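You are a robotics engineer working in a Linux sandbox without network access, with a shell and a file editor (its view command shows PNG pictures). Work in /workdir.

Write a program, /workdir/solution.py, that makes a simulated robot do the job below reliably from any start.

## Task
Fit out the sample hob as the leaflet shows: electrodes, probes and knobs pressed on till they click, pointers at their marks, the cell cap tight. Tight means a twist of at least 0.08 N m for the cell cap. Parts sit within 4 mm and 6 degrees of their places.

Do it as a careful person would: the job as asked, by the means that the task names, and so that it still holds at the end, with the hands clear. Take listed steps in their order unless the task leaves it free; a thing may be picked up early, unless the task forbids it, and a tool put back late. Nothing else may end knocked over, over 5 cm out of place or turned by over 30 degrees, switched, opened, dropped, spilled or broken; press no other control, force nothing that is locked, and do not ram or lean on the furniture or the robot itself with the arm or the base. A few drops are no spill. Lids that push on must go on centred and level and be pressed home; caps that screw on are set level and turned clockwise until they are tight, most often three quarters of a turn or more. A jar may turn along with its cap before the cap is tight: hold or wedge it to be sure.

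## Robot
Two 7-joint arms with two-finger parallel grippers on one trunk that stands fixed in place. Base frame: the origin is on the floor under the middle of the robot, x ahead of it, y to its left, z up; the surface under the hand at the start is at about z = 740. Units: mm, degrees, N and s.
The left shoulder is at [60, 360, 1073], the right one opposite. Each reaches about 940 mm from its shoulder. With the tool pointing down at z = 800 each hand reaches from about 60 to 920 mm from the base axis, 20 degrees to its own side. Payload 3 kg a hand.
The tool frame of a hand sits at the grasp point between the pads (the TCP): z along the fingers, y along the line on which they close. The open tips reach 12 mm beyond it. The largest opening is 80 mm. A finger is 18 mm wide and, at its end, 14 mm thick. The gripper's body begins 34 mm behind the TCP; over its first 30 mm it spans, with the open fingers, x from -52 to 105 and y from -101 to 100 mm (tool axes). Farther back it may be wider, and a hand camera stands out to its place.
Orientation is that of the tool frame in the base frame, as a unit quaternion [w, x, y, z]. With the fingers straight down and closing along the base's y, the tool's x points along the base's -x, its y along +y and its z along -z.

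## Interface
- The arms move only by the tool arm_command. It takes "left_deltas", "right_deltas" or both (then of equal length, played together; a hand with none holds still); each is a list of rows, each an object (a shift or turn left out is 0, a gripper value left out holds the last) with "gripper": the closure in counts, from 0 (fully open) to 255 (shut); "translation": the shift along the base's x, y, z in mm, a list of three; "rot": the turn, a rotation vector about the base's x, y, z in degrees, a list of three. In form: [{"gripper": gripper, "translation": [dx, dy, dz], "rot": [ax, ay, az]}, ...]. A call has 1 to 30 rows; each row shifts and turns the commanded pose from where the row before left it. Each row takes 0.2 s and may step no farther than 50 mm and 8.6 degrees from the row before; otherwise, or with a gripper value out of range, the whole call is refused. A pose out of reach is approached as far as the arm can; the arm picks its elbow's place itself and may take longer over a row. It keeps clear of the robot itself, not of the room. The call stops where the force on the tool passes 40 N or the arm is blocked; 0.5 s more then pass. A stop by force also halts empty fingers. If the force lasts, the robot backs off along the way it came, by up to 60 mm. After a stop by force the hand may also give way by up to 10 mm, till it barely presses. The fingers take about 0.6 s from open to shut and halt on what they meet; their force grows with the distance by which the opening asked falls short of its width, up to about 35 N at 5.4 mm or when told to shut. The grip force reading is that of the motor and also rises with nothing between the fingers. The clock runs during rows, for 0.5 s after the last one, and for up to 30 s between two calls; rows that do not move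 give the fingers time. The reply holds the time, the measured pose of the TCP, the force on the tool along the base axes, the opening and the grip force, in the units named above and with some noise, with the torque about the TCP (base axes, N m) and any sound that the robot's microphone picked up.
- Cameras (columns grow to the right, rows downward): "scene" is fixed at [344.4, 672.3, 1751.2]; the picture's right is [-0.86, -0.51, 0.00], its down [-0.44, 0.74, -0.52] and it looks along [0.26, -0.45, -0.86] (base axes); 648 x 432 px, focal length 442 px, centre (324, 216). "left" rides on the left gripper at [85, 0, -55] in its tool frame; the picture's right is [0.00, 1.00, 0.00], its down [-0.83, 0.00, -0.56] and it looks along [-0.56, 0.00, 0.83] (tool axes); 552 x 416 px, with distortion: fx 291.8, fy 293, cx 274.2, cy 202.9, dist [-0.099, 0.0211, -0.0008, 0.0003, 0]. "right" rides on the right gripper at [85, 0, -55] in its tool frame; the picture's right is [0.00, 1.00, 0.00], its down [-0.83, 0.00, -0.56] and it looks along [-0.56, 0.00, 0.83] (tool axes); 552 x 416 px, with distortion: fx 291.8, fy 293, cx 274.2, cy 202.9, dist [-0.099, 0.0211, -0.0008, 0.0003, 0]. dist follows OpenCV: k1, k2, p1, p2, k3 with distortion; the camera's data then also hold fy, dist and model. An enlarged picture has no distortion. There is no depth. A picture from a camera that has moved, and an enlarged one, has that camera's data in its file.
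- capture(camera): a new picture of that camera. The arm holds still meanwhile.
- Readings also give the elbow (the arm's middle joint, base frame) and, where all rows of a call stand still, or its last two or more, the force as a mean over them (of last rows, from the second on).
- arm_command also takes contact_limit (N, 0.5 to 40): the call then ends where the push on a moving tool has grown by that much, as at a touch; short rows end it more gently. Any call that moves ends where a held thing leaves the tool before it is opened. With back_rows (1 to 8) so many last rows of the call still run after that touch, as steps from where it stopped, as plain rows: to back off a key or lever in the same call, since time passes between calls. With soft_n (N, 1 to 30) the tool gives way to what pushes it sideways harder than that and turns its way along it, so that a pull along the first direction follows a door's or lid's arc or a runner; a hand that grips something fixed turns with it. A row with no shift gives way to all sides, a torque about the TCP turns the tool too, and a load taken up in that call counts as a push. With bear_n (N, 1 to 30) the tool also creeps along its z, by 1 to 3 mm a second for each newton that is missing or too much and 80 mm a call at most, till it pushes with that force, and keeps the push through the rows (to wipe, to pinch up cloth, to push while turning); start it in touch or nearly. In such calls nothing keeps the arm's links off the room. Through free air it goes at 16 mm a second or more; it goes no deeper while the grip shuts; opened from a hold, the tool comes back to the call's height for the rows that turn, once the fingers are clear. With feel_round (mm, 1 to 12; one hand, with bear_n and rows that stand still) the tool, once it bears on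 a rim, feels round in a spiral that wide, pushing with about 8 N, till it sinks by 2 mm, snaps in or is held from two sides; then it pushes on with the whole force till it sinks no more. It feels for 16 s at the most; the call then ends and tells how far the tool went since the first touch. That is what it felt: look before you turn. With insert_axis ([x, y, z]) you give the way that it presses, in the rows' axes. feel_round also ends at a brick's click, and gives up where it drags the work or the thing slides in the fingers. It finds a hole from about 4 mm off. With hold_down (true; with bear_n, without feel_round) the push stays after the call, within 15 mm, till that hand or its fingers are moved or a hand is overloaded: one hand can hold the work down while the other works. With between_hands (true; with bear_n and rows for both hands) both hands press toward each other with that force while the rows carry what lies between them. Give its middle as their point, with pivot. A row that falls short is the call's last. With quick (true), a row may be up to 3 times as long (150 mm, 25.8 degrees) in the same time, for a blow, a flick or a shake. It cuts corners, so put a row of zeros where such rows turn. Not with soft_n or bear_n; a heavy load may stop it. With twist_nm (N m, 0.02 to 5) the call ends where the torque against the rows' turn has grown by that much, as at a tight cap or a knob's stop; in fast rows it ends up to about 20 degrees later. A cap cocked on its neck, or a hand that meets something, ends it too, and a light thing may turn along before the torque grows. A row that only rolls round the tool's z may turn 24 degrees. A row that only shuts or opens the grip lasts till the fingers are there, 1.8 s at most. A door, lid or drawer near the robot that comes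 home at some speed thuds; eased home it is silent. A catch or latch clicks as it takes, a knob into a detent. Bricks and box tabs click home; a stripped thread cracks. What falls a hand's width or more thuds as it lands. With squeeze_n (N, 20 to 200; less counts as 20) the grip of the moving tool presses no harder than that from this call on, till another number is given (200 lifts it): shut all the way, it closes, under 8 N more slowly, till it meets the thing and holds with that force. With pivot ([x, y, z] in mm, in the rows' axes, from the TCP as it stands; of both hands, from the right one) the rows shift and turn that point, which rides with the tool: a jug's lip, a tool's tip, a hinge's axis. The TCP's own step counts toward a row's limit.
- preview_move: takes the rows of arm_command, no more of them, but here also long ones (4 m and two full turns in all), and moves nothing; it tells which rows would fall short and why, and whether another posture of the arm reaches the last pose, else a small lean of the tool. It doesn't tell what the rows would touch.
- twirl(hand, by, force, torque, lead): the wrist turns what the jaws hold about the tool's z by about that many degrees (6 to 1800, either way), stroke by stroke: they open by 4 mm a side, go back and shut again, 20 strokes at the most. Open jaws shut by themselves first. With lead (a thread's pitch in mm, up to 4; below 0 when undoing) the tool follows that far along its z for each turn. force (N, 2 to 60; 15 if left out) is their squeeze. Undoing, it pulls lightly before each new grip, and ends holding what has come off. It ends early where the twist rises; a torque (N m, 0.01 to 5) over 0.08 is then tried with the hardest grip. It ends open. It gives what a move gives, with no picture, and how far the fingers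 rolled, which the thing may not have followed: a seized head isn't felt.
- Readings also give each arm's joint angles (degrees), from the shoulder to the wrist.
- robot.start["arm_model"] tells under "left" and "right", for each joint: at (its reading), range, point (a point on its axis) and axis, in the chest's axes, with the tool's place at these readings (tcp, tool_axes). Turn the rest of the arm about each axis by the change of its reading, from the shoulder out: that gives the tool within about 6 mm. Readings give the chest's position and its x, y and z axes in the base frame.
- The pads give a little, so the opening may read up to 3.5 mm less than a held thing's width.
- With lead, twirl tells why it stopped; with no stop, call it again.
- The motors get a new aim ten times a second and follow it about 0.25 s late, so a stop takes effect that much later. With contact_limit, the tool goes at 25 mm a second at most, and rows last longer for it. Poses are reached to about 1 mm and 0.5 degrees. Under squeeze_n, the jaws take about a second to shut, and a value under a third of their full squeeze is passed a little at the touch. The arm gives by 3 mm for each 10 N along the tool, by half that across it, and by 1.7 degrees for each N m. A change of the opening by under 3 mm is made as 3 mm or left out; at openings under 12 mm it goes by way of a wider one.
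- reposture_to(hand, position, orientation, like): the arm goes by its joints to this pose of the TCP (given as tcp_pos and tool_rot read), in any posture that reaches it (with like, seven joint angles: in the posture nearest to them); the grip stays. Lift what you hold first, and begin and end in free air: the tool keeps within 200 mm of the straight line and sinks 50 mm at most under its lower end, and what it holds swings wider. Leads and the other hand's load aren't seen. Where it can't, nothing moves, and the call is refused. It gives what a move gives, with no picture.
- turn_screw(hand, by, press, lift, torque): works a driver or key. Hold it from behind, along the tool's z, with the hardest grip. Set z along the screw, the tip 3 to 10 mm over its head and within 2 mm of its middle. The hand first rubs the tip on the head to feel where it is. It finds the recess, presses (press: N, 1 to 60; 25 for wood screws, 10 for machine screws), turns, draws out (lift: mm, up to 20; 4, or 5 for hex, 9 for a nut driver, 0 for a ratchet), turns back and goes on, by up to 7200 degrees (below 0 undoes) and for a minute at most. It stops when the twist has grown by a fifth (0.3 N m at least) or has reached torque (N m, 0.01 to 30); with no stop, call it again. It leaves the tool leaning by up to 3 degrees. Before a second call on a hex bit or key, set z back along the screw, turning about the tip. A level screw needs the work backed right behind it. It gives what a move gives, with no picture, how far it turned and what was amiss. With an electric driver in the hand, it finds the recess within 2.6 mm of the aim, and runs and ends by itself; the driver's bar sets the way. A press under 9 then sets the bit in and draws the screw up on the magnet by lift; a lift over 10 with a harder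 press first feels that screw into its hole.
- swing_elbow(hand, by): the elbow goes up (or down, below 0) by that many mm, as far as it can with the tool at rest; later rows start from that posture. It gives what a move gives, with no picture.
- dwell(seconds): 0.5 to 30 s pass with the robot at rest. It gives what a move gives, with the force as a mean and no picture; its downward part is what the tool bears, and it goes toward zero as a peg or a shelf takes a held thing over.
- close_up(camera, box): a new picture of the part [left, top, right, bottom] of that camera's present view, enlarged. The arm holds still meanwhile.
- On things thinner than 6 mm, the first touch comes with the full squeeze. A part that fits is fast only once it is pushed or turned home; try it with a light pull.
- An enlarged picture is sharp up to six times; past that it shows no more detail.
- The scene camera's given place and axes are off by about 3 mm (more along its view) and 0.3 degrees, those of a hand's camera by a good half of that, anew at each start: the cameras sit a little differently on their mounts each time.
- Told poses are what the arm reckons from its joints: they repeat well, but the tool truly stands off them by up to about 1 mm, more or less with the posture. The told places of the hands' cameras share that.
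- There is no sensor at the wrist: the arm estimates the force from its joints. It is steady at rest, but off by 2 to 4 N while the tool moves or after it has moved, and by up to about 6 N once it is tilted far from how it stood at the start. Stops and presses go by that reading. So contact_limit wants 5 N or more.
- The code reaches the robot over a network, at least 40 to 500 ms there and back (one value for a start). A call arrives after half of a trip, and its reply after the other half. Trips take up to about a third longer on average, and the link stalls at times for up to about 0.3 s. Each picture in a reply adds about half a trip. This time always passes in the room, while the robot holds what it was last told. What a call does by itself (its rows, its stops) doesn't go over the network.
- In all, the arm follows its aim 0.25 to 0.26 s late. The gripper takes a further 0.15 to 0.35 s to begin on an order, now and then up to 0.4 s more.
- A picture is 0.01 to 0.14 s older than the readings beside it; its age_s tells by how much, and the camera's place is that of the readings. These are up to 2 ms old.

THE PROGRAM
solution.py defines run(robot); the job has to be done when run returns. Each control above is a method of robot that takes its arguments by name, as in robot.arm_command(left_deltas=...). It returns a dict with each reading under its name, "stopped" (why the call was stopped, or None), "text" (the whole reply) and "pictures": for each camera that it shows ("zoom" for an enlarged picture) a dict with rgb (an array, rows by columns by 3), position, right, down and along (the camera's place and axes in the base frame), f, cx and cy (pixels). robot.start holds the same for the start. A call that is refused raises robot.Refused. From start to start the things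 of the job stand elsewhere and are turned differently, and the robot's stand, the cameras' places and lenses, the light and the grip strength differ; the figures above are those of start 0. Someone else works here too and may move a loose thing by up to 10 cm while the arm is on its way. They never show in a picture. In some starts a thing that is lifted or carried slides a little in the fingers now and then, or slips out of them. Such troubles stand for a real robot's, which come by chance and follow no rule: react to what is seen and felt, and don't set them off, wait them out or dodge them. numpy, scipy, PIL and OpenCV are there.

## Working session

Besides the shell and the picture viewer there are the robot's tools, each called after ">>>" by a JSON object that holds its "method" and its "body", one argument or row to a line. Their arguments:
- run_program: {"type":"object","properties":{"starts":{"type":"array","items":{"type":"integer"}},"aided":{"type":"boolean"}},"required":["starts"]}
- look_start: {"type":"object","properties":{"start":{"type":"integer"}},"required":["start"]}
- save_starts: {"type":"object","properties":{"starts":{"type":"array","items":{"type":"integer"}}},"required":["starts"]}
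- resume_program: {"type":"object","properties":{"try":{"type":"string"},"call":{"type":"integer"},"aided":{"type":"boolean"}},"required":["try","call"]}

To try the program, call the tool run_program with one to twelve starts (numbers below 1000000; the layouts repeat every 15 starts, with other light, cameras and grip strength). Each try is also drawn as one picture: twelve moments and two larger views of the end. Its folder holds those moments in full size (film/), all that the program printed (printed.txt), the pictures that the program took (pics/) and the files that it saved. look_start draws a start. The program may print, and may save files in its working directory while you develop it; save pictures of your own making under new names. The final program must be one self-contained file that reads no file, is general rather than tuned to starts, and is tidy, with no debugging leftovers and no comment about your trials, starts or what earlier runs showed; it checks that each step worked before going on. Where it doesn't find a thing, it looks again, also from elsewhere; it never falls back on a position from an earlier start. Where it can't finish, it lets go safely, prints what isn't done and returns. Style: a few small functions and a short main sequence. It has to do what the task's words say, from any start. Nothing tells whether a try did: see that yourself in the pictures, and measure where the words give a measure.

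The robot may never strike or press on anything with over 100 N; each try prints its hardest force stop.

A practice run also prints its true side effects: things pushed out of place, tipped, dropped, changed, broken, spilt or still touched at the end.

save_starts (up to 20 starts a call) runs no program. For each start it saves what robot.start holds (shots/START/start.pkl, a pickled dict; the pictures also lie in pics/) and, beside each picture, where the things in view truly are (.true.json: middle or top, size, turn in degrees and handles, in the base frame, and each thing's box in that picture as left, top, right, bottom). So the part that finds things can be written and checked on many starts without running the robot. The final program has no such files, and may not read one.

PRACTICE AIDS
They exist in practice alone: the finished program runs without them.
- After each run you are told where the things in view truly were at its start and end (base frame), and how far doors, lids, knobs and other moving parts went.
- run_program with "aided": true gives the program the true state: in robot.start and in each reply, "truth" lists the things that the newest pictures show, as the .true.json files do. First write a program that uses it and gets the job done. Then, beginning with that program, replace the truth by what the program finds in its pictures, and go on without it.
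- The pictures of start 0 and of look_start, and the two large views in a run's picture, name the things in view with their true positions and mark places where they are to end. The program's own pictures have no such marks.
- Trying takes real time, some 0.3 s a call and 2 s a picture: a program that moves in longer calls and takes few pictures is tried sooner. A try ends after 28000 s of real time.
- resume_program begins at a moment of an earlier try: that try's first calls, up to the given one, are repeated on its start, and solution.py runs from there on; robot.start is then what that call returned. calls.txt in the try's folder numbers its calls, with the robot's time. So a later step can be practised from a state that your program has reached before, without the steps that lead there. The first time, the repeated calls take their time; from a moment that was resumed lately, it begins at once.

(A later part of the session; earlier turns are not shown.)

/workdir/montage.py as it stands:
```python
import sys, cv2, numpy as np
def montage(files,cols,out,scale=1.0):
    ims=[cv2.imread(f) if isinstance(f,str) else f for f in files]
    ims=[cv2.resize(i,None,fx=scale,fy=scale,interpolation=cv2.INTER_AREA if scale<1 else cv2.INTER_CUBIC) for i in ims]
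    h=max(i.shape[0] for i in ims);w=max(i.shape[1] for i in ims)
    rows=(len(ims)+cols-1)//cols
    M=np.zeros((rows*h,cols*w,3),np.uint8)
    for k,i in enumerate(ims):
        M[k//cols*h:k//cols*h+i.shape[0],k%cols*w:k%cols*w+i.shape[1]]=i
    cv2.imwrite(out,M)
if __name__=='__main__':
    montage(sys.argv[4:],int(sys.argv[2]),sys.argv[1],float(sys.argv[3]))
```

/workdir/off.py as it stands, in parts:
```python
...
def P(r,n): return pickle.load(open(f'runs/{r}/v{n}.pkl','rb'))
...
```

```bash
cd /workdir && mv_() { awk -v a=$2 -v b=$3 '$1>=a && $1<=b' runs/016_start$1/moves.txt | sed -E 's/ +/ /g; s/\[ /[/g; s/arm_com //'; echo; }; mv_ 0 275 278; mv_ 13 258 261;  mv_ 0 326 328; mv_ 2 364 367; mv_ 4 297 301; mv_ 2 320 324; for s in 0 1 2 3 4 5 6 7 8 9 12 13; do echo -n "$s: "; grep -hE 'HELD (knob|crown) \(' runs/016_start$s/log.txt | awk '{printf "%s ", $NF}' | cut -c1-30; done; grep -E 'PLAN cell cap|CAP' runs/016_start{2,4,5}/log.txt | cut -c10-140
```

```text
275 496 right 2 [831.1 -267.3 818.7] [-2. 0.2 0.8] 25.6 0.1 [7 61 0 59 0 59 -42] 
276 497 right 3 6 [830.7 -267.3 796.7] [-0.7 -0.3 0.8] 25.6 0.1 [7 64 0 58 0 58 -42] 
277 499 right 1 [830.6 -267.1 796.7] [-0.7 0.4 1. ] 5.5 35.3 [7 64 0 58 0 58 -42] 
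278 500 right 2 [830.6 -266.9 817.3] [-0.8 0.8 0. ] 0.0 27.1 [7 61 0 60 0 59 -42] STOP

258 413 right 2 6 [696.5 -419.9 757.6] [0.1 -0.4 1.4] 23.0 0.0 [-16 44 11 104 -14 33 -162] 
259 414 right 1 [696.6 -419.9 757.7] [0.9 -0.2 1.1] 11.6 40.0 [-16 44 11 104 -14 33 -161] 
260 415 right 2 [695.7 -420.4 778.1] [0.6 -1.2 0.1] 13.6 0.1 [-16 42 11 105 -14 34 -162] 
261 416 right 15 [696.2 -420.9 785.8] [0.4 -1.5 -0.2] 0.0 31.8 [-17 41 12 105 -14 35 -162] STOP

326 648 left 2 6 [577.7 565.3 753.5] [0.3 0.5 1.3] 58.0 0.0 [-34 36 11 122 -16 24 -146] 
327 650 left 1 [577.6 565.5 753.7] [0.5 0.3 0.9] 41.6 13.4 [-34 36 10 122 -16 24 -146] 
328 651 left 2 [577.2 565.8 765.5] [0.3 -0.9 -1.2] 40.7 0.0 [-34 34 11 123 -15 25 -146] STOP

364 725 right 2 6 [598.4 -371.7 753.5] [-1.3 -0.1 -0.9] 57.8 0.0 [18 35 -17 126 25 23 -64] 
365 726 right 1 [598.5 -371.8 753. ] [-1.4 -0.5 -0.9] 42.2 6.0 [18 35 -17 126 25 23 -64] 
366 727 right 2 [598.4 -372.2 773.2] [-1.4 -0.4 -0.8] 42.2 5.8 [20 32 -18 127 24 24 -63] 
367 731 right 15 [687.4 27.3 819.9] [-2.4 3.5 0.2] 41.0 1.0 [42 53 -15 77 15 52 -22] STOP

298 464 left 12 [893.5 401.8 863.5] [-1.1 0.5 -3.1] 79.7 0.1 [4 57 -13 79 -33 1 -131] 
300 467 left 3 [945.7 415.6 789.8] [-1.6 -0.4 -2.6] 43.7 0.1 [-4 80 -3 45 -29 12 -142] 
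301 468 left 3 14 [948.8 418.2 781.2] [-1.2 0.4 -2.5] 43.7 0.0 [-4 84 -2 39 -28 13 -143] STOP

321 590 left 3 [935. 417. 792.4] [1.6 -0.6 1. ] 43.7 0.0 [-3 76 -3 52 -20 14 -149] 
322 592 left 3 14 [935.4 416. 763.5] [1.1 -1.1 -0.9] 43.7 0.0 [-3 82 -3 46 -20 14 -149] 
323 594 left 1 [934.9 416.1 762.8] [1. -0.3 -0.7] 30.7 42.3 [-3 81 -3 46 -20 15 -149] 
324 596 left 2 [934.7 415.5 782.6] [1. -2.3 -1. ] 30.7 41.6 [-3 77 -3 50 -21 14 -149] 

0: 35.1 35.1 35.1 34.8 34.7 34.5 
1: 42.2 41.5 42.1 41.9 41.8 42.2 
2: 42.2 41.4 41.3 41.8 41.5 41.8 
3: 29.9 29.3 29.5 30.0 29.7 30.5 
4: 23.0 22.7 22.4 22.7 22.9 23.1 
5: 36.8 36.6 36.9 37.1 36.9 37.0 
6: 7: 40.3 40.2 38.6 38.9 39.9 40.0 
8: 28.1 27.9 27.9 27.6 27.5 
9: 42.4 42.4 42.2 42.3 42.3 42.6 
12: 32.9 32.9 32.9 32.6 32.8 32.8 
13: 39.4 37.8 37.7 38.0 37.7 37.9 
start2/log.txt:68s c30 p11 CAP [946.1 298.5 740. ] inf
start2/log.txt:86s c38 p13 CAP [946.5 298.4 740. ] inf
start2/log.txt:96s c42 p14 CAP [947.5 329.4 740. ] inf
start2/log.txt:103s c45 p15 CAP [944.7 360.1 740. ] 45.84
start2/log.txt:110s c48 p16 CAP [940.3 390.3 740. ] 31.72
start2/log.txt:115s c51 p17 CAP [936.8 417.3 740. ] 31.06
start2/log.txt:588s c320 p87 PLAN cell cap (left hand) [937.3 416.9 740. ] 0 31.72 40 180 0 15 15
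start4/log.txt:60s c30 p11 CAP [949.7 384.6 740. ] 47.77
start4/log.txt:75s c38 p13 CAP [949.2 386.7 740. ] 44.52
start4/log.txt:83s c42 p14 CAP [947.8 416.1 740. ] 44.17
start4/log.txt:464s c299 p80 PLAN cell cap (left hand) [948.  415.9 740. ] 0 44.19 45 180 0 15 15
start4/log.txt:474s c306 p82 PLAN cell cap (left hand) [948.  415.9 740. ] 0 44.11 45 180 0 15 15
start5/log.txt:61s c30 p11 CAP [939.9 406.4 740. ] 34.48
start5/log.txt:76s c38 p13 CAP [944.8 405.6 740. ] 36.14
start5/log.txt:82s c42 p14 CAP [938.4 423.8 740. ] 30.87
start5/log.txt:570s c350 p93 PLAN cell cap (left hand) [938.7 423.8 740. ] 0 31.34 40 180 0 15 15
```

```bash
cd /workdir && python - <<'EOF'
from off import *
import re
# truth jumps of loose things between consecutive pictures
for d in sorted(glob.glob('runs/016_*')):
    r=d[5:];last={};out=[]
    for n in range(1,130):
        try: p=P(r,n)
        except: break
        for t in p['truth'] or []:
            c=np.array(t['centre'])
            if c[2]>775: continue
            k=(t['name'],c[1]>100)
            if k in last and 6<np.linalg.norm(c-last[k][0])<130 and t['name'] not in('flame probe','burner electrode'): out.append(f"p{last[k][1]}-{n} {t['name']} {last[k][0]}->{c} t{t['tilt']}")
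            last[k]=(c,n)
    print(r,out)
EOF
```

```text
016_start0 ['p14-15 igniter cell [934. 346. 770.]->[932. 379. 770.] t30', 'p15-16 igniter cell [932. 379. 770.]->[936. 393. 772.] t31']
016_start1 ['p14-15 igniter cell [928. 297. 773.]->[928. 328. 773.] t26', 'p15-16 igniter cell [928. 328. 773.]->[929. 360. 772.] t26', 'p16-17 igniter cell [929. 360. 772.]->[930. 387. 769.] t30']
016_start12 ['p14-15 igniter cell [929. 298. 773.]->[929. 328. 770.] t28', 'p15-16 igniter cell [929. 328. 770.]->[929. 357. 770.] t30', 'p16-17 igniter cell [929. 357. 770.]->[930. 388. 771.] t28', 'p41-42 drip pan [ 645. -230.  747.]->[ 708. -205.  747.] t0']
016_start13 []
016_start2 ['p14-15 igniter cell [935. 303. 772.]->[935. 331. 773.] t34', 'p15-16 igniter cell [935. 331. 773.]->[933. 361. 769.] t32', 'p16-17 igniter cell [933. 361. 769.]->[930. 389. 770.] t30', 'p43-44 centre cap [561. -73. 748.]->[ 615. -107.  748.] t0']
016_start3 ['p14-15 igniter cell [929. 317. 774.]->[930. 347. 772.] t28', 'p15-16 igniter cell [930. 347. 772.]->[930. 380. 769.] t30', 'p16-17 igniter cell [930. 380. 769.]->[929. 387. 769.] t28']
016_start4 ['p88-89 knob seal [ 586. -409.  743.]->[ 643. -400.  743.] t0']
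016_start5 ['p74-75 flame ring [826. 621. 763.]->[828. 620. 746.] t0']
016_start6 []
016_start7 []
016_start8 []
016_start9 ['p14-15 igniter cell [935. 301. 772.]->[933. 331. 770.] t32', 'p15-16 igniter cell [933. 331. 770.]->[934. 359. 773.] t30', 'p16-17 igniter cell [934. 359. 773.]->[931. 387. 770.] t30']
```

```bash
cd /workdir && wc -l src/* && cat src/a_head.py src/b_vision.py
```

```text
  134 src/a_head.py
  209 src/b_vision.py
  129 src/c_arm.py
  238 src/d_bench.py
  162 src/e_find.py
  257 src/f_job.py
   42 src/z_dev.py
 1171 total
"""Fits out the sample hob, step by step in the order of its leaflet.

Lengths are in mm and angles in degrees.  A hand pose is the array (x, y, z, yaw, lean x,
lean y); its lean points the way that the fingertips stand off the vertical.  The place of
a thing is the middle of its foot.
"""
from contextlib import suppress
from dataclasses import dataclass, field
from functools import cached_property
from itertools import chain, product

import cv2
import numpy as np
from scipy.ndimage import map_coordinates
from scipy.optimize import least_squares
from scipy.spatial.transform import Rotation


class Setback(Exception):
    """A step didn't go as planned."""


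# ------------------------------------------------------------------ geometry

def polar(radius, angle, z=0.0):
    a = np.radians(angle)
    return np.stack(np.broadcast_arrays(radius * np.cos(a), radius * np.sin(a), z), -1)


def bearing(vector):
    return np.degrees(np.arctan2(vector[1], vector[0]))


def wrap(angle, period=360):
    return (angle + period / 2) % period - period / 2


def grid(*axes):
    return np.stack(np.meshgrid(*axes, indexing="ij"), -1).reshape(-1, len(axes)).astype(float)


def span(half, step):
    return np.arange(-(half // step), half // step + 1) * step


def rotation(vector):
    return Rotation.from_rotvec(vector, degrees=True).as_matrix()


def axes_of(pose):
    return rotation([pose[5], -pose[4], 0]) @ rotation([0, 0, pose[3]]) @ np.diag([-1, 1, -1])


def pose_at(point, heading=0, tilt=0, spin=0, tool_point=(0, 0, 0)):
    """The pose that has tool_point at point and leans by tilt towards heading."""
    pose = np.r_[point, heading + spin, polar(tilt, heading)[:2]].astype(float)
    pose[:3] -= axes_of(pose) @ tool_point
    return pose


def pose_from(point, axes):
    lean = polar(np.degrees(np.arccos(min(1, -axes[2, 2]))), bearing(axes[:, 2]))[:2]
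    yaw = -bearing((axes_of(np.r_[0, 0, 0, 0, lean]).T @ axes)[:, 0])
    return np.r_[point, yaw, lean]


def tipped(pose, turn, about):
    return pose_from(about + turn @ (pose[:3] - about), turn @ axes_of(pose))


def tilt_of(axes):
    return np.degrees(np.arccos(np.clip(axes[2, 2], -1, 1)))


def leaning(tilt, heading):
    """The turn that takes an upright thing's top towards heading."""
    return rotation(polar(tilt, heading + 90))


def shifted(pose, by):
    return pose + np.r_[by, 0, 0, 0]


def raised(pose, by):
    return shifted(pose, (0, 0, by))


# ------------------------------------------------------------------ the hob and its parts

@dataclass(eq=False)
class Shape:
    """A turned shape; its profile of (radius, height) runs anticlockwise."""
    name: str
    colour: str
    profile: list
    marks: list = ()
    mark_colour: str = ""
    period: int = 0

    def __post_init__(self):
        self.profile = np.array(self.profile, float)
        self.radius, self.height = self.profile.max(0)
        self.bore = self.profile[:, 0].min()
        section = np.zeros((int(self.height * 4) + 3, int(self.radius * 4) + 3), np.uint8)
        cv2.fillPoly(section, [np.int32(self.profile * 4 + .5)], 1)
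        self.section = cv2.erode(section, np.ones((3, 3), np.uint8)) > 0
        self.tops = (section * np.arange(len(section))[:, None]).max(0) / 4

    def contains(self, points):
        r = np.minimum(np.hypot(points[..., 0], points[..., 1]) * 4 + .5, len(self.tops) - 1)
        z = np.clip(points[..., 2] * 4 + .5, -1, len(self.section) - 1)
        return self.section[np.floor(z).astype(int), r.astype(int)]


ROD = [(0, 0), (2.2, 0), (2.5, 8.5), (5.45, 8.5), (5.45, 12.6), (5.45, 36.1)]
PROBE = Shape("flame probe", "copper", ROD + [(2.9, 36.1), (1.8, 43), (0, 43)])
ELECTRODE = Shape("electrode", "light", ROD + [(1.1, 36.1), (.6, 43), (0, 43)])
CENTRE_CAP = Shape("centre cap", "gold", [(0, 0), (14, 0), (14, 15), (13, 16), (0, 16)])
PAN = Shape("drip pan", "light", [(40, 0), (70, 0), (70, 14.4), (67.3, 14.4), (67.3, 3), (40, 3)])
CROWN = Shape("crown", "light", [(29.3, 0), (33, 0), (33, 7), (44, 7), (44, 19), (32, 19),
                                 (32, 26), (29.3, 26)])
RING = Shape("flame ring", "gold", [(35.5, 0), (45, 0), (45, 12.8), (33.8, 12.8), (33.8, 1.7)])
SUPPORT = Shape("pan support", "dark", [(71.6, 0), (78.3, 0), (78.3, 10.4), (71.6, 10.4)],
                [(r, 58) for r in (49, 56, 63, 70, 75)], "dark", 90)
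CELL = Shape("cell", "copper", [(0, 0), (7, 0), (7, 33.3), (7, 47.4), (2.6, 47.4), (2.6, 50), (0, 50)])
CELL_CAP = Shape("cell cap", "red", [(0, 0), (16, 0), (16, 26), (15, 27), (0, 27)])
SEAL = Shape("knob seal", "light", [(4.7, 0), (22, 0), (22, 6), (5.5, 6), (4.7, 5)])
KNOB = Shape("knob", "dark", [(0, 0), (18, 0), (18, 21), (16, 23), (0, 23)],
             [(r, 23) for r in (10, 12, 14, 16)], "warm", 360)
BURNER = Shape("burner", "dark", [(0, 0), (39, 0), (39, 12), (34, 12), (34, .3), (9, .3),
                                  (9, 33), (8, 34), (0, 34)])
NECK = Shape("neck", "dark", [(7.6, 0), (11.5, 0), (11.5, 12), (7.6, 12)])
HOLDER = Shape("holder", "light", [(0, 0), (12, 0), (12, 16), (0, 16)])
SHAFT = Shape("shaft", "gold", [(0, 0), (4, 0), (4, 20), (3, 21), (0, 21)])


# ------------------------------------------------------------------ vision

CAMERA_AT = np.array([85, 0, -55.])
CAMERA_AXES = np.array([[0, 1, 0], [-.827, 0, -.562], [-.562, 0, .827]])
MAT_TINT = np.array([.51, 1, .79])


class View:
    """A picture of a hand's camera, with the hand's pose and opening at that moment."""

    def __init__(self, picture, pose, opening, mount, mat=None):
        self.pose, self.opening = pose, opening
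        self.rgb = cv2.GaussianBlur(np.float32(picture["rgb"]), (0, 0), 1) + 2
        u, _, vt = np.linalg.svd([picture["right"], picture["down"], picture["along"]])
        self.told = u @ vt, np.array(picture["position"], float)
        self.focal = np.array([picture["f"], picture.get("fy", picture["f"])])
        self.centre = np.array([picture["cx"], picture["cy"]]) - .5
        self.distortion = picture.get("dist", [0] * 5)
        self.mount(mount)
        red, green, blue = self.rgb.transpose(2, 0, 1)
        greens = self.rgb[(green > 1.5 * red) & (green > blue) & (green > 50)]
        self.mat = np.median(greens, 0) if mat is None or len(greens) > .1 * red.size else mat

    def mount(self, error):
        """Corrects the camera's told place and axes by a shift and a turn."""
        axes, place = self.told
        self.axes, self.eye = rotation(error[3:]) @ axes, place + error[:3] @ axes

    def project(self, points):
        q = (points - self.eye) @ self.axes.T
        x, y = (np.clip(q[..., i] / np.maximum(q[..., 2], 1), -1.3, 1.3) for i in (0, 1))
        k1, k2, p1, p2, _ = self.distortion
        r2 = x * x + y * y
        gain = 1 + r2 * (k1 + r2 * k2) + 2 * (p1 * y + p2 * x)
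        return np.stack([x * gain + p2 * r2, y * gain + p1 * r2], -1) * self.focal + self.centre

    def sample(self, image, points):
        """The values of image where points show, and 0 outside it."""
        uv = np.float32(self.project(points))
        rows = uv.reshape(-1, uv.shape[-2], 2)
        parts = [cv2.remap(image, rows[i:i + 30000], None, cv2.INTER_LINEAR)
                 for i in range(0, len(rows), 30000)]
        return np.concatenate(parts).reshape(uv.shape[:-1] + image.shape[2:])

    @cached_property
    def clear(self):
        """1 in the picture, but 0 where the fingers show."""
        mask = np.ones(self.rgb.shape[:2], np.float32)
        for side in (1, -1):
            finger = (FINGER + [0, self.opening / 2, 0]) * [1, side, 1]
            corners = np.int32(self.project(self.pose[:3] + finger @ axes_of(self.pose).T))
            cv2.fillConvexPoly(mask, cv2.convexHull(corners), 0)
        return mask

    def colour(self, name):
        """Which pixels have that colour, with the green mat as the reference."""
        red, green, blue = np.log(self.rgb / self.mat * MAT_TINT).transpose(2, 0, 1)
        warmth, yellow = red - green, green - blue
        plain = (warmth > -.36) & (warmth < .25) & (yellow < .3)
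        return self.clear * ({
            "light": plain & (green > -.4),
            "dark": (warmth > -.5) & (warmth < .3) & (green < -.45),
            "gold": (warmth > -.15) & (warmth < .45) & (yellow > .4),
            "copper": (warmth > .25) & (yellow > .15),
            "red": (warmth > .6) & (yellow < .3),
            "warm": warmth > .4,
            "mat": warmth < -.4}[name])

    @cached_property
    def edges(self):
        """For each pixel that lies on an edge, the unit vector at twice that edge's angle."""
        gy, gx = np.gradient(np.log(self.rgb + 20), axis=(0, 1))
        doubled = np.stack([(gx * gx - gy * gy).sum(2), (2 * gx * gy).sum(2)], -1)
        return doubled / (np.linalg.norm(doubled, axis=2, keepdims=True) + .02 ** 2)

    def behind_fingers(self, points):
        x, y, z = np.moveaxis((points - self.pose[:3]) @ axes_of(self.pose), -1, 0)
        gap = abs(y) - self.opening / 2
        return (abs(x) < 11) & (gap > -1) & (gap < 17 - np.minimum(z, 0)) & (z < 14)


def colour_pattern(shape):
    """Rings of points on a shape's top, which have its colour, and beside it, which haven't."""
    turn = np.arange(0, 360, 15)
    radii = shape.bore + (shape.radius - shape.bore) * np.array([.3, .5, .7])
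    on = np.vstack([polar(r, turn, shape.tops[int(r * 4)]) for r in radii])
    margin = 3 + .4 * shape.height
    radii = [r for r in (shape.radius + margin, shape.bore - margin) if r > 0]
    return on, np.vstack([polar(r, turn, shape.height / 2) for r in radii])


def match_colour(view, colour, pattern, places):
    """How well a pattern's points show that colour, and lack it, at each of the places."""
    image = cv2.GaussianBlur(view.colour(colour), (0, 0), 1)
    on, off = (view.sample(image, places[:, None] + points).mean(1) for points in pattern)
    return on * (1 - off)


def peak(scores, places, within):
    """The middle of the highest hill of scores, and its height."""
    near = np.linalg.norm(places - places[scores.argmax()], axis=1) < within
    weights = near * np.maximum(scores - .9 * scores.max(), 0) + 1e-12
    return weights @ places / weights.sum(), scores.max()


def mark_angle(view, shape, place):
    """The way that a shape's pointer or arms point."""
    angles = np.arange(0, shape.period, .5)
    turns = angles[:, None] + np.arange(0, 360, shape.period)
    points = np.hstack([polar(r, turns, z) for r, z in shape.marks]) + place
    share = view.sample(view.colour(shape.mark_colour), points).mean(1)
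    if share.max() < .4:
        raise Setback(f"can't see how the {shape.name} is turned")
    weights = np.maximum(share - .7 * share.max(), 0)
    return bearing(weights @ polar(1, angles * 360 / shape.period)) * shape.period / 360


def visible_rims(view, shape, place, axes):
    """Points on those edges of a shape that show in a view, and their directions."""
    eye, points, along = (view.eye - place) @ axes, [], []
    for (radius, z), (next_radius, next_z) in zip(shape.profile, np.roll(shape.profile, -1, 0)):
        turn = np.linspace(0, 360, int(min(6 * radius, 84)), endpoint=False)
        points.append(polar(radius, turn, z))
        along.append(polar(1, turn + 90))
        if 0 < radius == next_radius < np.hypot(*eye[:2]):
            sides = bearing(eye) + np.array([-1, 1]) * np.degrees(np.arccos(radius / np.hypot(*eye[:2])))
            points.append(polar(radius, *grid(sides, np.arange(z + 1, next_z, 1.5)).T))
            along.append(np.tile([0, 0, 1], (len(points[-1]), 1)))
    points, along = np.vstack(points), np.vstack(along)
    sight = eye - points
    sight /= np.linalg.norm(sight, axis=1, keepdims=True)
    rays = points[:, None] + np.geomspace(1, 70, 40)[:, None] * sight[:, None]
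    hidden = shape.contains(rays) | view.behind_fingers(place + rays @ axes.T)
    uv = view.project(place + points @ axes.T)
    shown = ~hidden.any(1) & (uv > 4).all(1) & (uv < np.subtract(view.rgb.shape[1::-1], 5)).all(1)
    return points[shown], along[shown]


def image_normals(view, points, along):
    step = view.project(points + .01 * along) - view.project(points)
    return step[:, ::-1] * [1, -1] / np.linalg.norm(step, axis=1, keepdims=True)


def pixel_size(view, place):
    return (place - view.eye) @ view.axes[2] / view.focal[0]


def match_edges(view, shape, places, blur, axes=np.eye(3)):
    """How well a shape's edges agree with the picture's, at each of the places."""
    middle = places.mean(0)
    points, along = (a @ axes.T for a in visible_rims(view, shape, middle, axes))
    if len(points) < 12:
        return np.zeros(len(places))
    nx, ny = image_normals(view, middle + points, along).T
    edges = cv2.GaussianBlur(view.edges, (0, 0), blur / pixel_size(view, middle))
    seen = view.sample(edges, places[:, None] + points)
    return (seen[..., 0] * (nx * nx - ny * ny) + seen[..., 1] * 2 * nx * ny).mean(1)


def nearest_edges(view, shape, place, axes, within):
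    """Pairs a shape's edge points with the picture's edges next to them."""
    points, along = visible_rims(view, shape, place, axes)
    world = place + points @ axes.T
    normals = image_normals(view, world, along @ axes.T)
    offsets = span(max(2.5, within / pixel_size(view, place)), .25)
    uv = view.project(world)[:, None] + offsets[:, None] * normals[:, None]
    shades = np.stack([map_coordinates(plane, [uv[..., 1], uv[..., 0]], order=1, mode="nearest")
                       for plane in np.log(view.rgb + 20).transpose(2, 0, 1)], -1)
    slopes = cv2.blur(np.linalg.norm(np.gradient(shades, .25, axis=1), axis=2), (5, 1))
    best, rows = slopes.argmax(1), np.arange(len(points))
    weights = np.clip(slopes[rows, best] / .04 - .25, 0, 1) * (best > 1) * (best < len(offsets) - 2)
    return points, uv[rows, best], normals, weights


@dataclass
class Fit:
    place: np.ndarray
    axes: np.ndarray
    mount: np.ndarray
    quality: float


def fit_shape(views, shape, place, axes, freedom, within=1.5):
    """Fits a shape to the edges in views.  Freedom tells how far off its x, y and z, its
    tilt, its scale and, if it goes on, the six numbers of the camera's mount may be."""
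    freedom, level = np.insert(freedom, 3, freedom[3]), axes

    def unpack(x, scaled=True):
        values = np.r_[x * freedom, np.zeros(6)]
        for view in views if len(freedom) > 6 else ():
            view.mount(values[6:12])
        turned = level @ rotation([*values[3:5], 0]) * (1 + values[5] * scaled)
        return place + values[:3], turned, values[6:12]

    def misses(x):
        at, axes, _ = unpack(x)
        return np.concatenate([((view.project(at + points @ axes.T) - uv) * normals).sum(1)
                               for view, (points, uv, normals, _) in zip(views, pairs)])

    x = np.zeros(len(freedom))
    for reach in within * np.array([1, .7, .45, .3, .3]):
        pairs = [nearest_edges(view, shape, *unpack(x)[:2], reach) for view in views]
        weights = np.concatenate([pair[3] for pair in pairs])
        x = least_squares(lambda x: np.r_[misses(x) * weights, x], x, loss="cauchy",
                          f_scale=.8, max_nfev=12).x
    agree = (abs(misses(x)) < 1.2) & (weights > .1)
    return Fit(*unpack(x, False), agree.sum() / max(len(agree), 20))
```

```bash
cd /workdir && cat src/c_arm.py src/d_bench.py
```

```text
# ------------------------------------------------------------------ the arms

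TIP = 12.5
FULL_STRETCH = 717


def block(xs, ys, zs, step=12):
    """Points along the edges of a block."""
    points = grid(*(np.linspace(a, b, 2 + int(abs(b - a) / step)) for a, b in (xs, ys, zs)))
    return points[((points == points.min(0)) | (points == points.max(0))).sum(1) >= 2]


PAD = grid(span(9, 1), [0], np.arange(-5, TIP + .1, .5))
FINGER = np.vstack([block((-9, 9), (0, 14), (-5, TIP), 5), block((-10, 10), (10, 26), (-30, -20))])
PALM = np.vstack([block((-22, 22), (-103, 103), (-100, -32), 9), block((-55, -30), (-18, 18), (-82, -42)),
                  block((74, 114), (-14, 14), (-84, -46)), block((-45, 45), (-45, 45), (-150, -100), 30)])


def hand_points(pose, opening):
    finger = FINGER + [0, opening / 2, 0]
    return np.vstack([PALM, finger, finger * [1, -1, 1]]) @ axes_of(pose).T + pose[:3]


class Arm:
    def __init__(self, robot, side):
        self.robot, self.side, self.reply = robot, side, robot.start
        self.sign = 1 if side == "left" else -1
        self.shoulder = np.array([60, 360 * self.sign, 1073])
        self.mount, self.mat, self.load = np.zeros(6), None, None

    def reading(self, name):
        return np.array(self.reply[f"{self.side}_{name}"], float)

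    @property
    def pose(self):
        axes = Rotation.from_quat(np.roll(self.reading("tool_rot"), -1)).as_matrix()
        return self.unwound(pose_from(self.reading("tcp_pos"), axes))

    @property
    def opening(self):
        return float(self.reading("opening"))

    def wrist_turn(self, pose):
        """How far the last joint stands from the middle of its range in that pose."""
        return wrap(pose[3] - bearing(pose[:3] - self.shoulder) + 45 * self.sign)

    def unwound(self, pose):
        yaw = self.wrist_turn(pose) + bearing(pose[:3] - self.shoulder) - 45 * self.sign
        return np.r_[pose[:3], yaw, pose[4:]]

    def stretch(self, pose):
        """The distance from the shoulder to the wrist in that pose."""
        along = axes_of(pose)[:, 2]
        way = pose[:3] - 207 * along - self.shoulder
        return np.hypot(way @ along, np.linalg.norm(np.cross(way, along)) - 88)

    def play(self, rows, **guard):
        """Plays rows.  Returns whether a touch ended them."""
        self.reply = self.robot.arm_command(**{f"{self.side}_deltas": rows}, **guard)
        stopped = self.reply["stopped"]
        if stopped and "as much as was asked" not in stopped:
            raise Setback(stopped)
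        return bool(stopped)

    def go(self, *poses, step=45, rest=0, opening=None, **guard):
        """Moves from the measured pose through the poses.  Returns whether a touch ended that."""
        path = [self.pose]
        for pose, stride in zip(map(self.unwound, poses), np.broadcast_to(step, len(poses))):
            change = pose - path[-1]
            count = max(np.linalg.norm(change[:3]) / stride, np.linalg.norm(change[3:]) / 8)
            path += list(np.linspace(path[-1], pose, int(np.ceil(count - .01)) + 1)[1:])
        path += [path[-1]] * rest
        for first in range(0, len(path) - 1, 30):
            leg = path[first:first + 31]
            rows = [{"translation": (b - a)[:3].tolist(),
                     "rot": Rotation.from_matrix(axes_of(b) @ axes_of(a).T).as_rotvec(True).tolist()}
                    for a, b in zip(leg, leg[1:])]
            if opening is not None:
                rows[0]["gripper"] = round(255 * (1 - opening / 80))
            if self.play(rows, **guard):
                return True
        if "out of reach" in self.reply["text"] and np.linalg.norm(self.pose - path[-1]) > 5:
            raise Setback("a pose was out of reach")
        return False

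    def rise(self, by, step=15):
        self.go(raised(self.pose, by), step=step)

    def grip(self, opening):
        self.play([{"gripper": round(255 * (1 - opening / 80))}])

    def untwist(self):
        """Brings the elbow back over the arm where the shoulder has wound up."""
        joints = self.reading("joint angles")
        if max(abs(joints[0]) - 30, abs(joints[2])) > 65:
            note("UNTWIST", joints)
            self.go(np.r_[self.pose[:2], 1020, self.pose[3:]])
            with suppress(self.robot.Refused):
                self.reply = self.robot.reposture_to(
                    hand=self.side, position=self.reading("tcp_pos").tolist(),
                    orientation=self.reading("tool_rot").tolist(),
                    like=[0, abs(joints[1]), 0, joints[3], 0, *joints[5:]])

    def look(self, points=None):
        """A picture of the hand's camera; with points, an enlarged one that holds them."""
        if points is None:
            picture = self.robot.capture(camera=self.side)["pictures"][self.side]
        else:
            box = self.box_round(points)
            picture = self.robot.close_up(camera=self.side, box=box)["pictures"]["zoom"]
        view = View(picture, self.pose, self.opening, self.mount, self.mat)
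        self.mat = view.mat
        return view

    def box_round(self, points):
        camera, pose = self.robot.start["pictures"][self.side], self.pose
        size = np.array(camera["rgb"].shape[1::-1])
        q = ((points - pose[:3]) @ axes_of(pose) - CAMERA_AT) @ CAMERA_AXES.T
        uv = q[:, :2] / np.maximum(q[:, 2:], 20) * camera["f"] + [camera["cx"], camera["cy"]]
        half = size / 2 * np.clip((np.ptp(uv, axis=0) / size).max(), .2, .999)
        middle = np.clip((uv.min(0) + uv.max(0)) / 2, half + .1, size - half - .1)
        return np.r_[middle - half, middle + half].tolist()


def camera_pose(point, distance, heading, tilt, spin):
    """The pose from which the hand's camera has point in its middle."""
    return pose_at(point, heading, tilt, spin, CAMERA_AT + distance * CAMERA_AXES[2])


# ------------------------------------------------------------------ the bench

TABLE, HOB_HEIGHT = 740, 58


@dataclass
class Hold:
    """How a shape is gripped: at radius from its axis and between the heights low and high,
    across width, with the hand's heading turned by turn from the way to that spot."""
    radius: float
    low: float
    high: float
    width: float
    turn: float = 0
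    tilts: tuple = (0,)
    gap: float = 12
    release: float = 9
    squeeze: float = 0


STEEP = (0, 10, 15, 20, 25, 30, 35, 40, 45)
HOLDS = {
    PROBE: Hold(0, 22, 36, 11, tilts=STEEP[:5]),
    ELECTRODE: Hold(0, 22, 36, 11, tilts=STEEP[:5]),
    CENTRE_CAP: Hold(0, 3, 15, 28, tilts=STEEP),
    PAN: Hold(68.6, 4.5, 14, 3, turn=90, gap=16, release=11),
    CROWN: Hold(0, 19.7, 26, 66, tilts=STEEP, gap=14, release=12),
    RING: Hold(39.5, 5, 13, 11, turn=90, release=6),
    SUPPORT: Hold(54, 44, 58, 6, turn=180, tilts=STEEP, gap=20, release=14),
    CELL: Hold(0, 39.5, 48, 14),
    CELL_CAP: Hold(0, 9, 26, 32, tilts=STEEP),
    SEAL: Hold(0, .8, 6, 44, gap=14, release=8, squeeze=41),
    KNOB: Hold(0, 5, 21, 36),
}


@dataclass(eq=False)
class Thing:
    shape: Shape
    place: np.ndarray
    yaw: float = 0
    axes: np.ndarray = field(default_factory=lambda: np.eye(3), kw_only=True)

    def bands(self):
        """Its upward faces as rows of x, y, inner radius, outer radius and height."""
        shape, (x, y, z) = self.shape, self.place
        faces = zip(shape.profile, np.roll(shape.profile, -1, 0))
        rows = [(x, y, b[0], a[0], z + max(a[1], b[1])) for a, b in faces if b[0] < a[0]]
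        for (radius, height), turn in product(shape.marks, range(0, 360, shape.period or 360)):
            rows.append((*(self.place + polar(radius, self.yaw + turn))[:2], 0, 4, z + height))
        return rows

    def outline(self, margin=0):
        """Rings of points round its foot and its top."""
        heights = [0, self.shape.height] + [z for _, z in self.shape.marks]
        rings = [polar(self.shape.radius + margin, np.arange(0, 360, 15), z) for z in (0, max(heights))]
        return self.place + np.vstack(rings) @ self.axes.T


@dataclass(eq=False)
class Part(Thing):
    """A loose thing.  Its seat lies at offset from a fixture, in the hob's axes."""
    arm: Arm = None
    fixture: Thing = None
    offset: tuple = (0, 0, 0)
    seat_yaw: float = 0
    seated: bool = False

    @property
    def seat(self):
        return self.fixture.place + rotation([0, 0, self.fixture.yaw]) @ self.offset

    def __str__(self):
        return f"{self.shape.name} ({self.arm.side} hand)"


@dataclass
class Block:
    """A level block; middle lies on its top."""
    middle: np.ndarray
    yaw: float
    half: tuple

    def point(self, x, y, z=0):
        return self.middle + rotation([0, 0, self.yaw]) @ [x, y, z]

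    def covers(self, points, margin):
        local = (points - self.middle) @ rotation([0, 0, self.yaw])
        return (abs(local[:, :2]) < np.add(self.half, margin)).all(1)


@dataclass
class Bench:
    """What is known of the work place."""
    arms: list
    hob: Block = None
    rack: Block = None
    things: list = field(default_factory=list)

    @property
    def table(self):
        return self.hob.middle[2] - HOB_HEIGHT

    def parts(self, *shapes):
        return [thing for thing in self.things if thing.shape in shapes]

    def relief(self, without=()):
        """A function that gives the height of what stands within a margin of some points."""
        x, y, inner, outer, top = np.array(
            [band for thing in self.things if thing not in without for band in thing.bands()]).T

        def heights(points, margin):
            away = np.hypot(points[:, :1] - x, points[:, 1:2] - y)
            tops = np.where((away > inner - margin) & (away < outer + margin), top, self.table).max(1)
            for solid in (self.hob, self.rack):
                tops = np.maximum(tops, solid.middle[2] * solid.covers(points, margin))
            return tops
        return heights


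# ------------------------------------------------------------------ planning

def pose_cost(arm, pose, opening, relief):
    """How awkward a pose is: infinite out of reach or where the hand would touch something."""
    stretch = arm.stretch(pose)
    if stretch > FULL_STRETCH or abs(arm.wrist_turn(pose)) > 148:
        return np.inf
    cost, points = 1.5 * max(0, stretch - 698), hand_points(pose, opening)
    for margin, price in ((10, 3), (5, 8), (3, 15), (2, 15), (1, np.inf)):
        points = points[points[:, 2] < relief(points, margin) + .3]
        if not len(points):
            break
        cost += price
    return cost


@dataclass
class Grasp:
    """A way of holding a part.  Short tells how far the pads stay short of its axis."""
    hold: Hold
    tilt: float
    spin: float
    short: float = 0
    gap: float = 0

    def __post_init__(self):
        pad = PAD @ axes_of(pose_at((0, 0, 0), 0, self.tilt, self.spin)).T
        self.height = self.hold.low - pad[:, 2].min()
        self.lead = pad[pad[:, 2] + self.height < self.hold.high, 0].mean() + self.short

    def pose(self, place, direction, axes=np.eye(3)):
        heading = direction + self.hold.turn
        point = place + polar(self.hold.radius, direction, self.height) - polar(self.lead, heading)
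        return tipped(pose_at(point, heading, self.tilt, self.spin), axes, place)


@dataclass
class Plan:
    cost: float
    grasp: Grasp
    take: float
    leave: float


def plan_move(bench, part, goal, without=()):
    """The handiest grasp for taking a part to goal, and its directions at both ends."""
    arm, hold, relief = part.arm, HOLDS[part.shape], bench.relief((part, *without))
    turns = np.arange(0, 360, 15)
    period = part.shape.period or 15
    allowed = (turns[:, None] - turns) % period == 0
    if hold.radius:
        allowed &= turns % period == 0
    best = Plan(np.inf, None, 0, 0)
    for short, gap, tilt, spin in product((0, 3, 6), (hold.gap, 5), hold.tilts, (180, 0)):
        price = 6 * short + 20 * (gap < hold.gap) + (tilt / 3 if spin else tilt)
        if price > best.cost or short and hold.radius:
            continue
        grasp = Grasp(hold, tilt, spin, short, gap)
        takes = [arm.unwound(grasp.pose(part.place, part.yaw + t, part.axes)) for t in turns]
        leaves = [arm.unwound(grasp.pose(goal + [0, 0, 3], part.seat_yaw + t)) for t in turns]
        take = [pose_cost(arm, pose, hold.width + gap, relief) + abs(pose[3] - arm.pose[3]) / 60
                for pose in takes]
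        if min(take) + price > best.cost or np.isinf(min(take)):
            continue
        leave = [pose_cost(arm, pose, hold.width + hold.release, relief) for pose in leaves]
        swing = abs(np.subtract.outer(np.array(takes)[:, 3], np.array(leaves)[:, 3])) / 60
        costs = np.where(allowed, np.add.outer(take, leave) + swing, np.inf) + price
        i, j = np.unravel_index(costs.argmin(), costs.shape)
        if costs[i, j] < best.cost:
            best = Plan(costs[i, j], grasp, part.yaw + turns[i], part.seat_yaw + turns[j])
    return best


@dataclass
class Load:
    """A part in the hand, with its place and axes in the tool's frame."""
    part: Part
    place: np.ndarray
    axes: np.ndarray

    def at(self, pose):
        return pose[:3] + axes_of(pose) @ self.place, axes_of(pose) @ self.axes


def headroom(bench, arm, pose, margin):
    """How far the hand and its load stand above what lies within margin of them."""
    points = np.vstack([hand_points(pose, opening) for opening in (20, 80)])
    if arm.load:
        place, axes = arm.load.at(pose)
        radius = arm.load.part.shape.radius
        disc = np.vstack([polar(radius * share, np.arange(0, 360, 20)) for share in (.3, .7, 1)])
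        points = np.vstack([points, place + disc @ axes.T])
    relief = bench.relief([arm.load.part] if arm.load else [])
    return (points[:, 2] - relief(points, margin)).min()


def travel(bench, arm, pose, **options):
    """Takes the hand up, over everything in between, and down to pose."""
    start, pose = arm.pose, arm.unwound(pose)
    level = max(p[2] + 18 - headroom(bench, arm, p, 18) for p in np.linspace(start, pose, 24))
    arm.go(raised(start, max(0, level - start[2])), raised(pose, max(0, level - pose[2])), pose,
           **options)


def park(bench, arm):
    home = np.r_[620, 100 + 460 * arm.sign, 980, arm.pose[3], 0, 0]
    home[3] += np.clip(arm.wrist_turn(home), -120, 120) - arm.wrist_turn(home)
    travel(bench, arm, home) if bench.hob else arm.go(home)


def call_up(bench, arm):
    """Takes the other arm out of this one's way."""
    for other in bench.arms:
        if other is not arm and (other.pose[2] < 970 or abs(other.pose[1] - 100) < 380):
            park(bench, other)
    arm.untwist()
```

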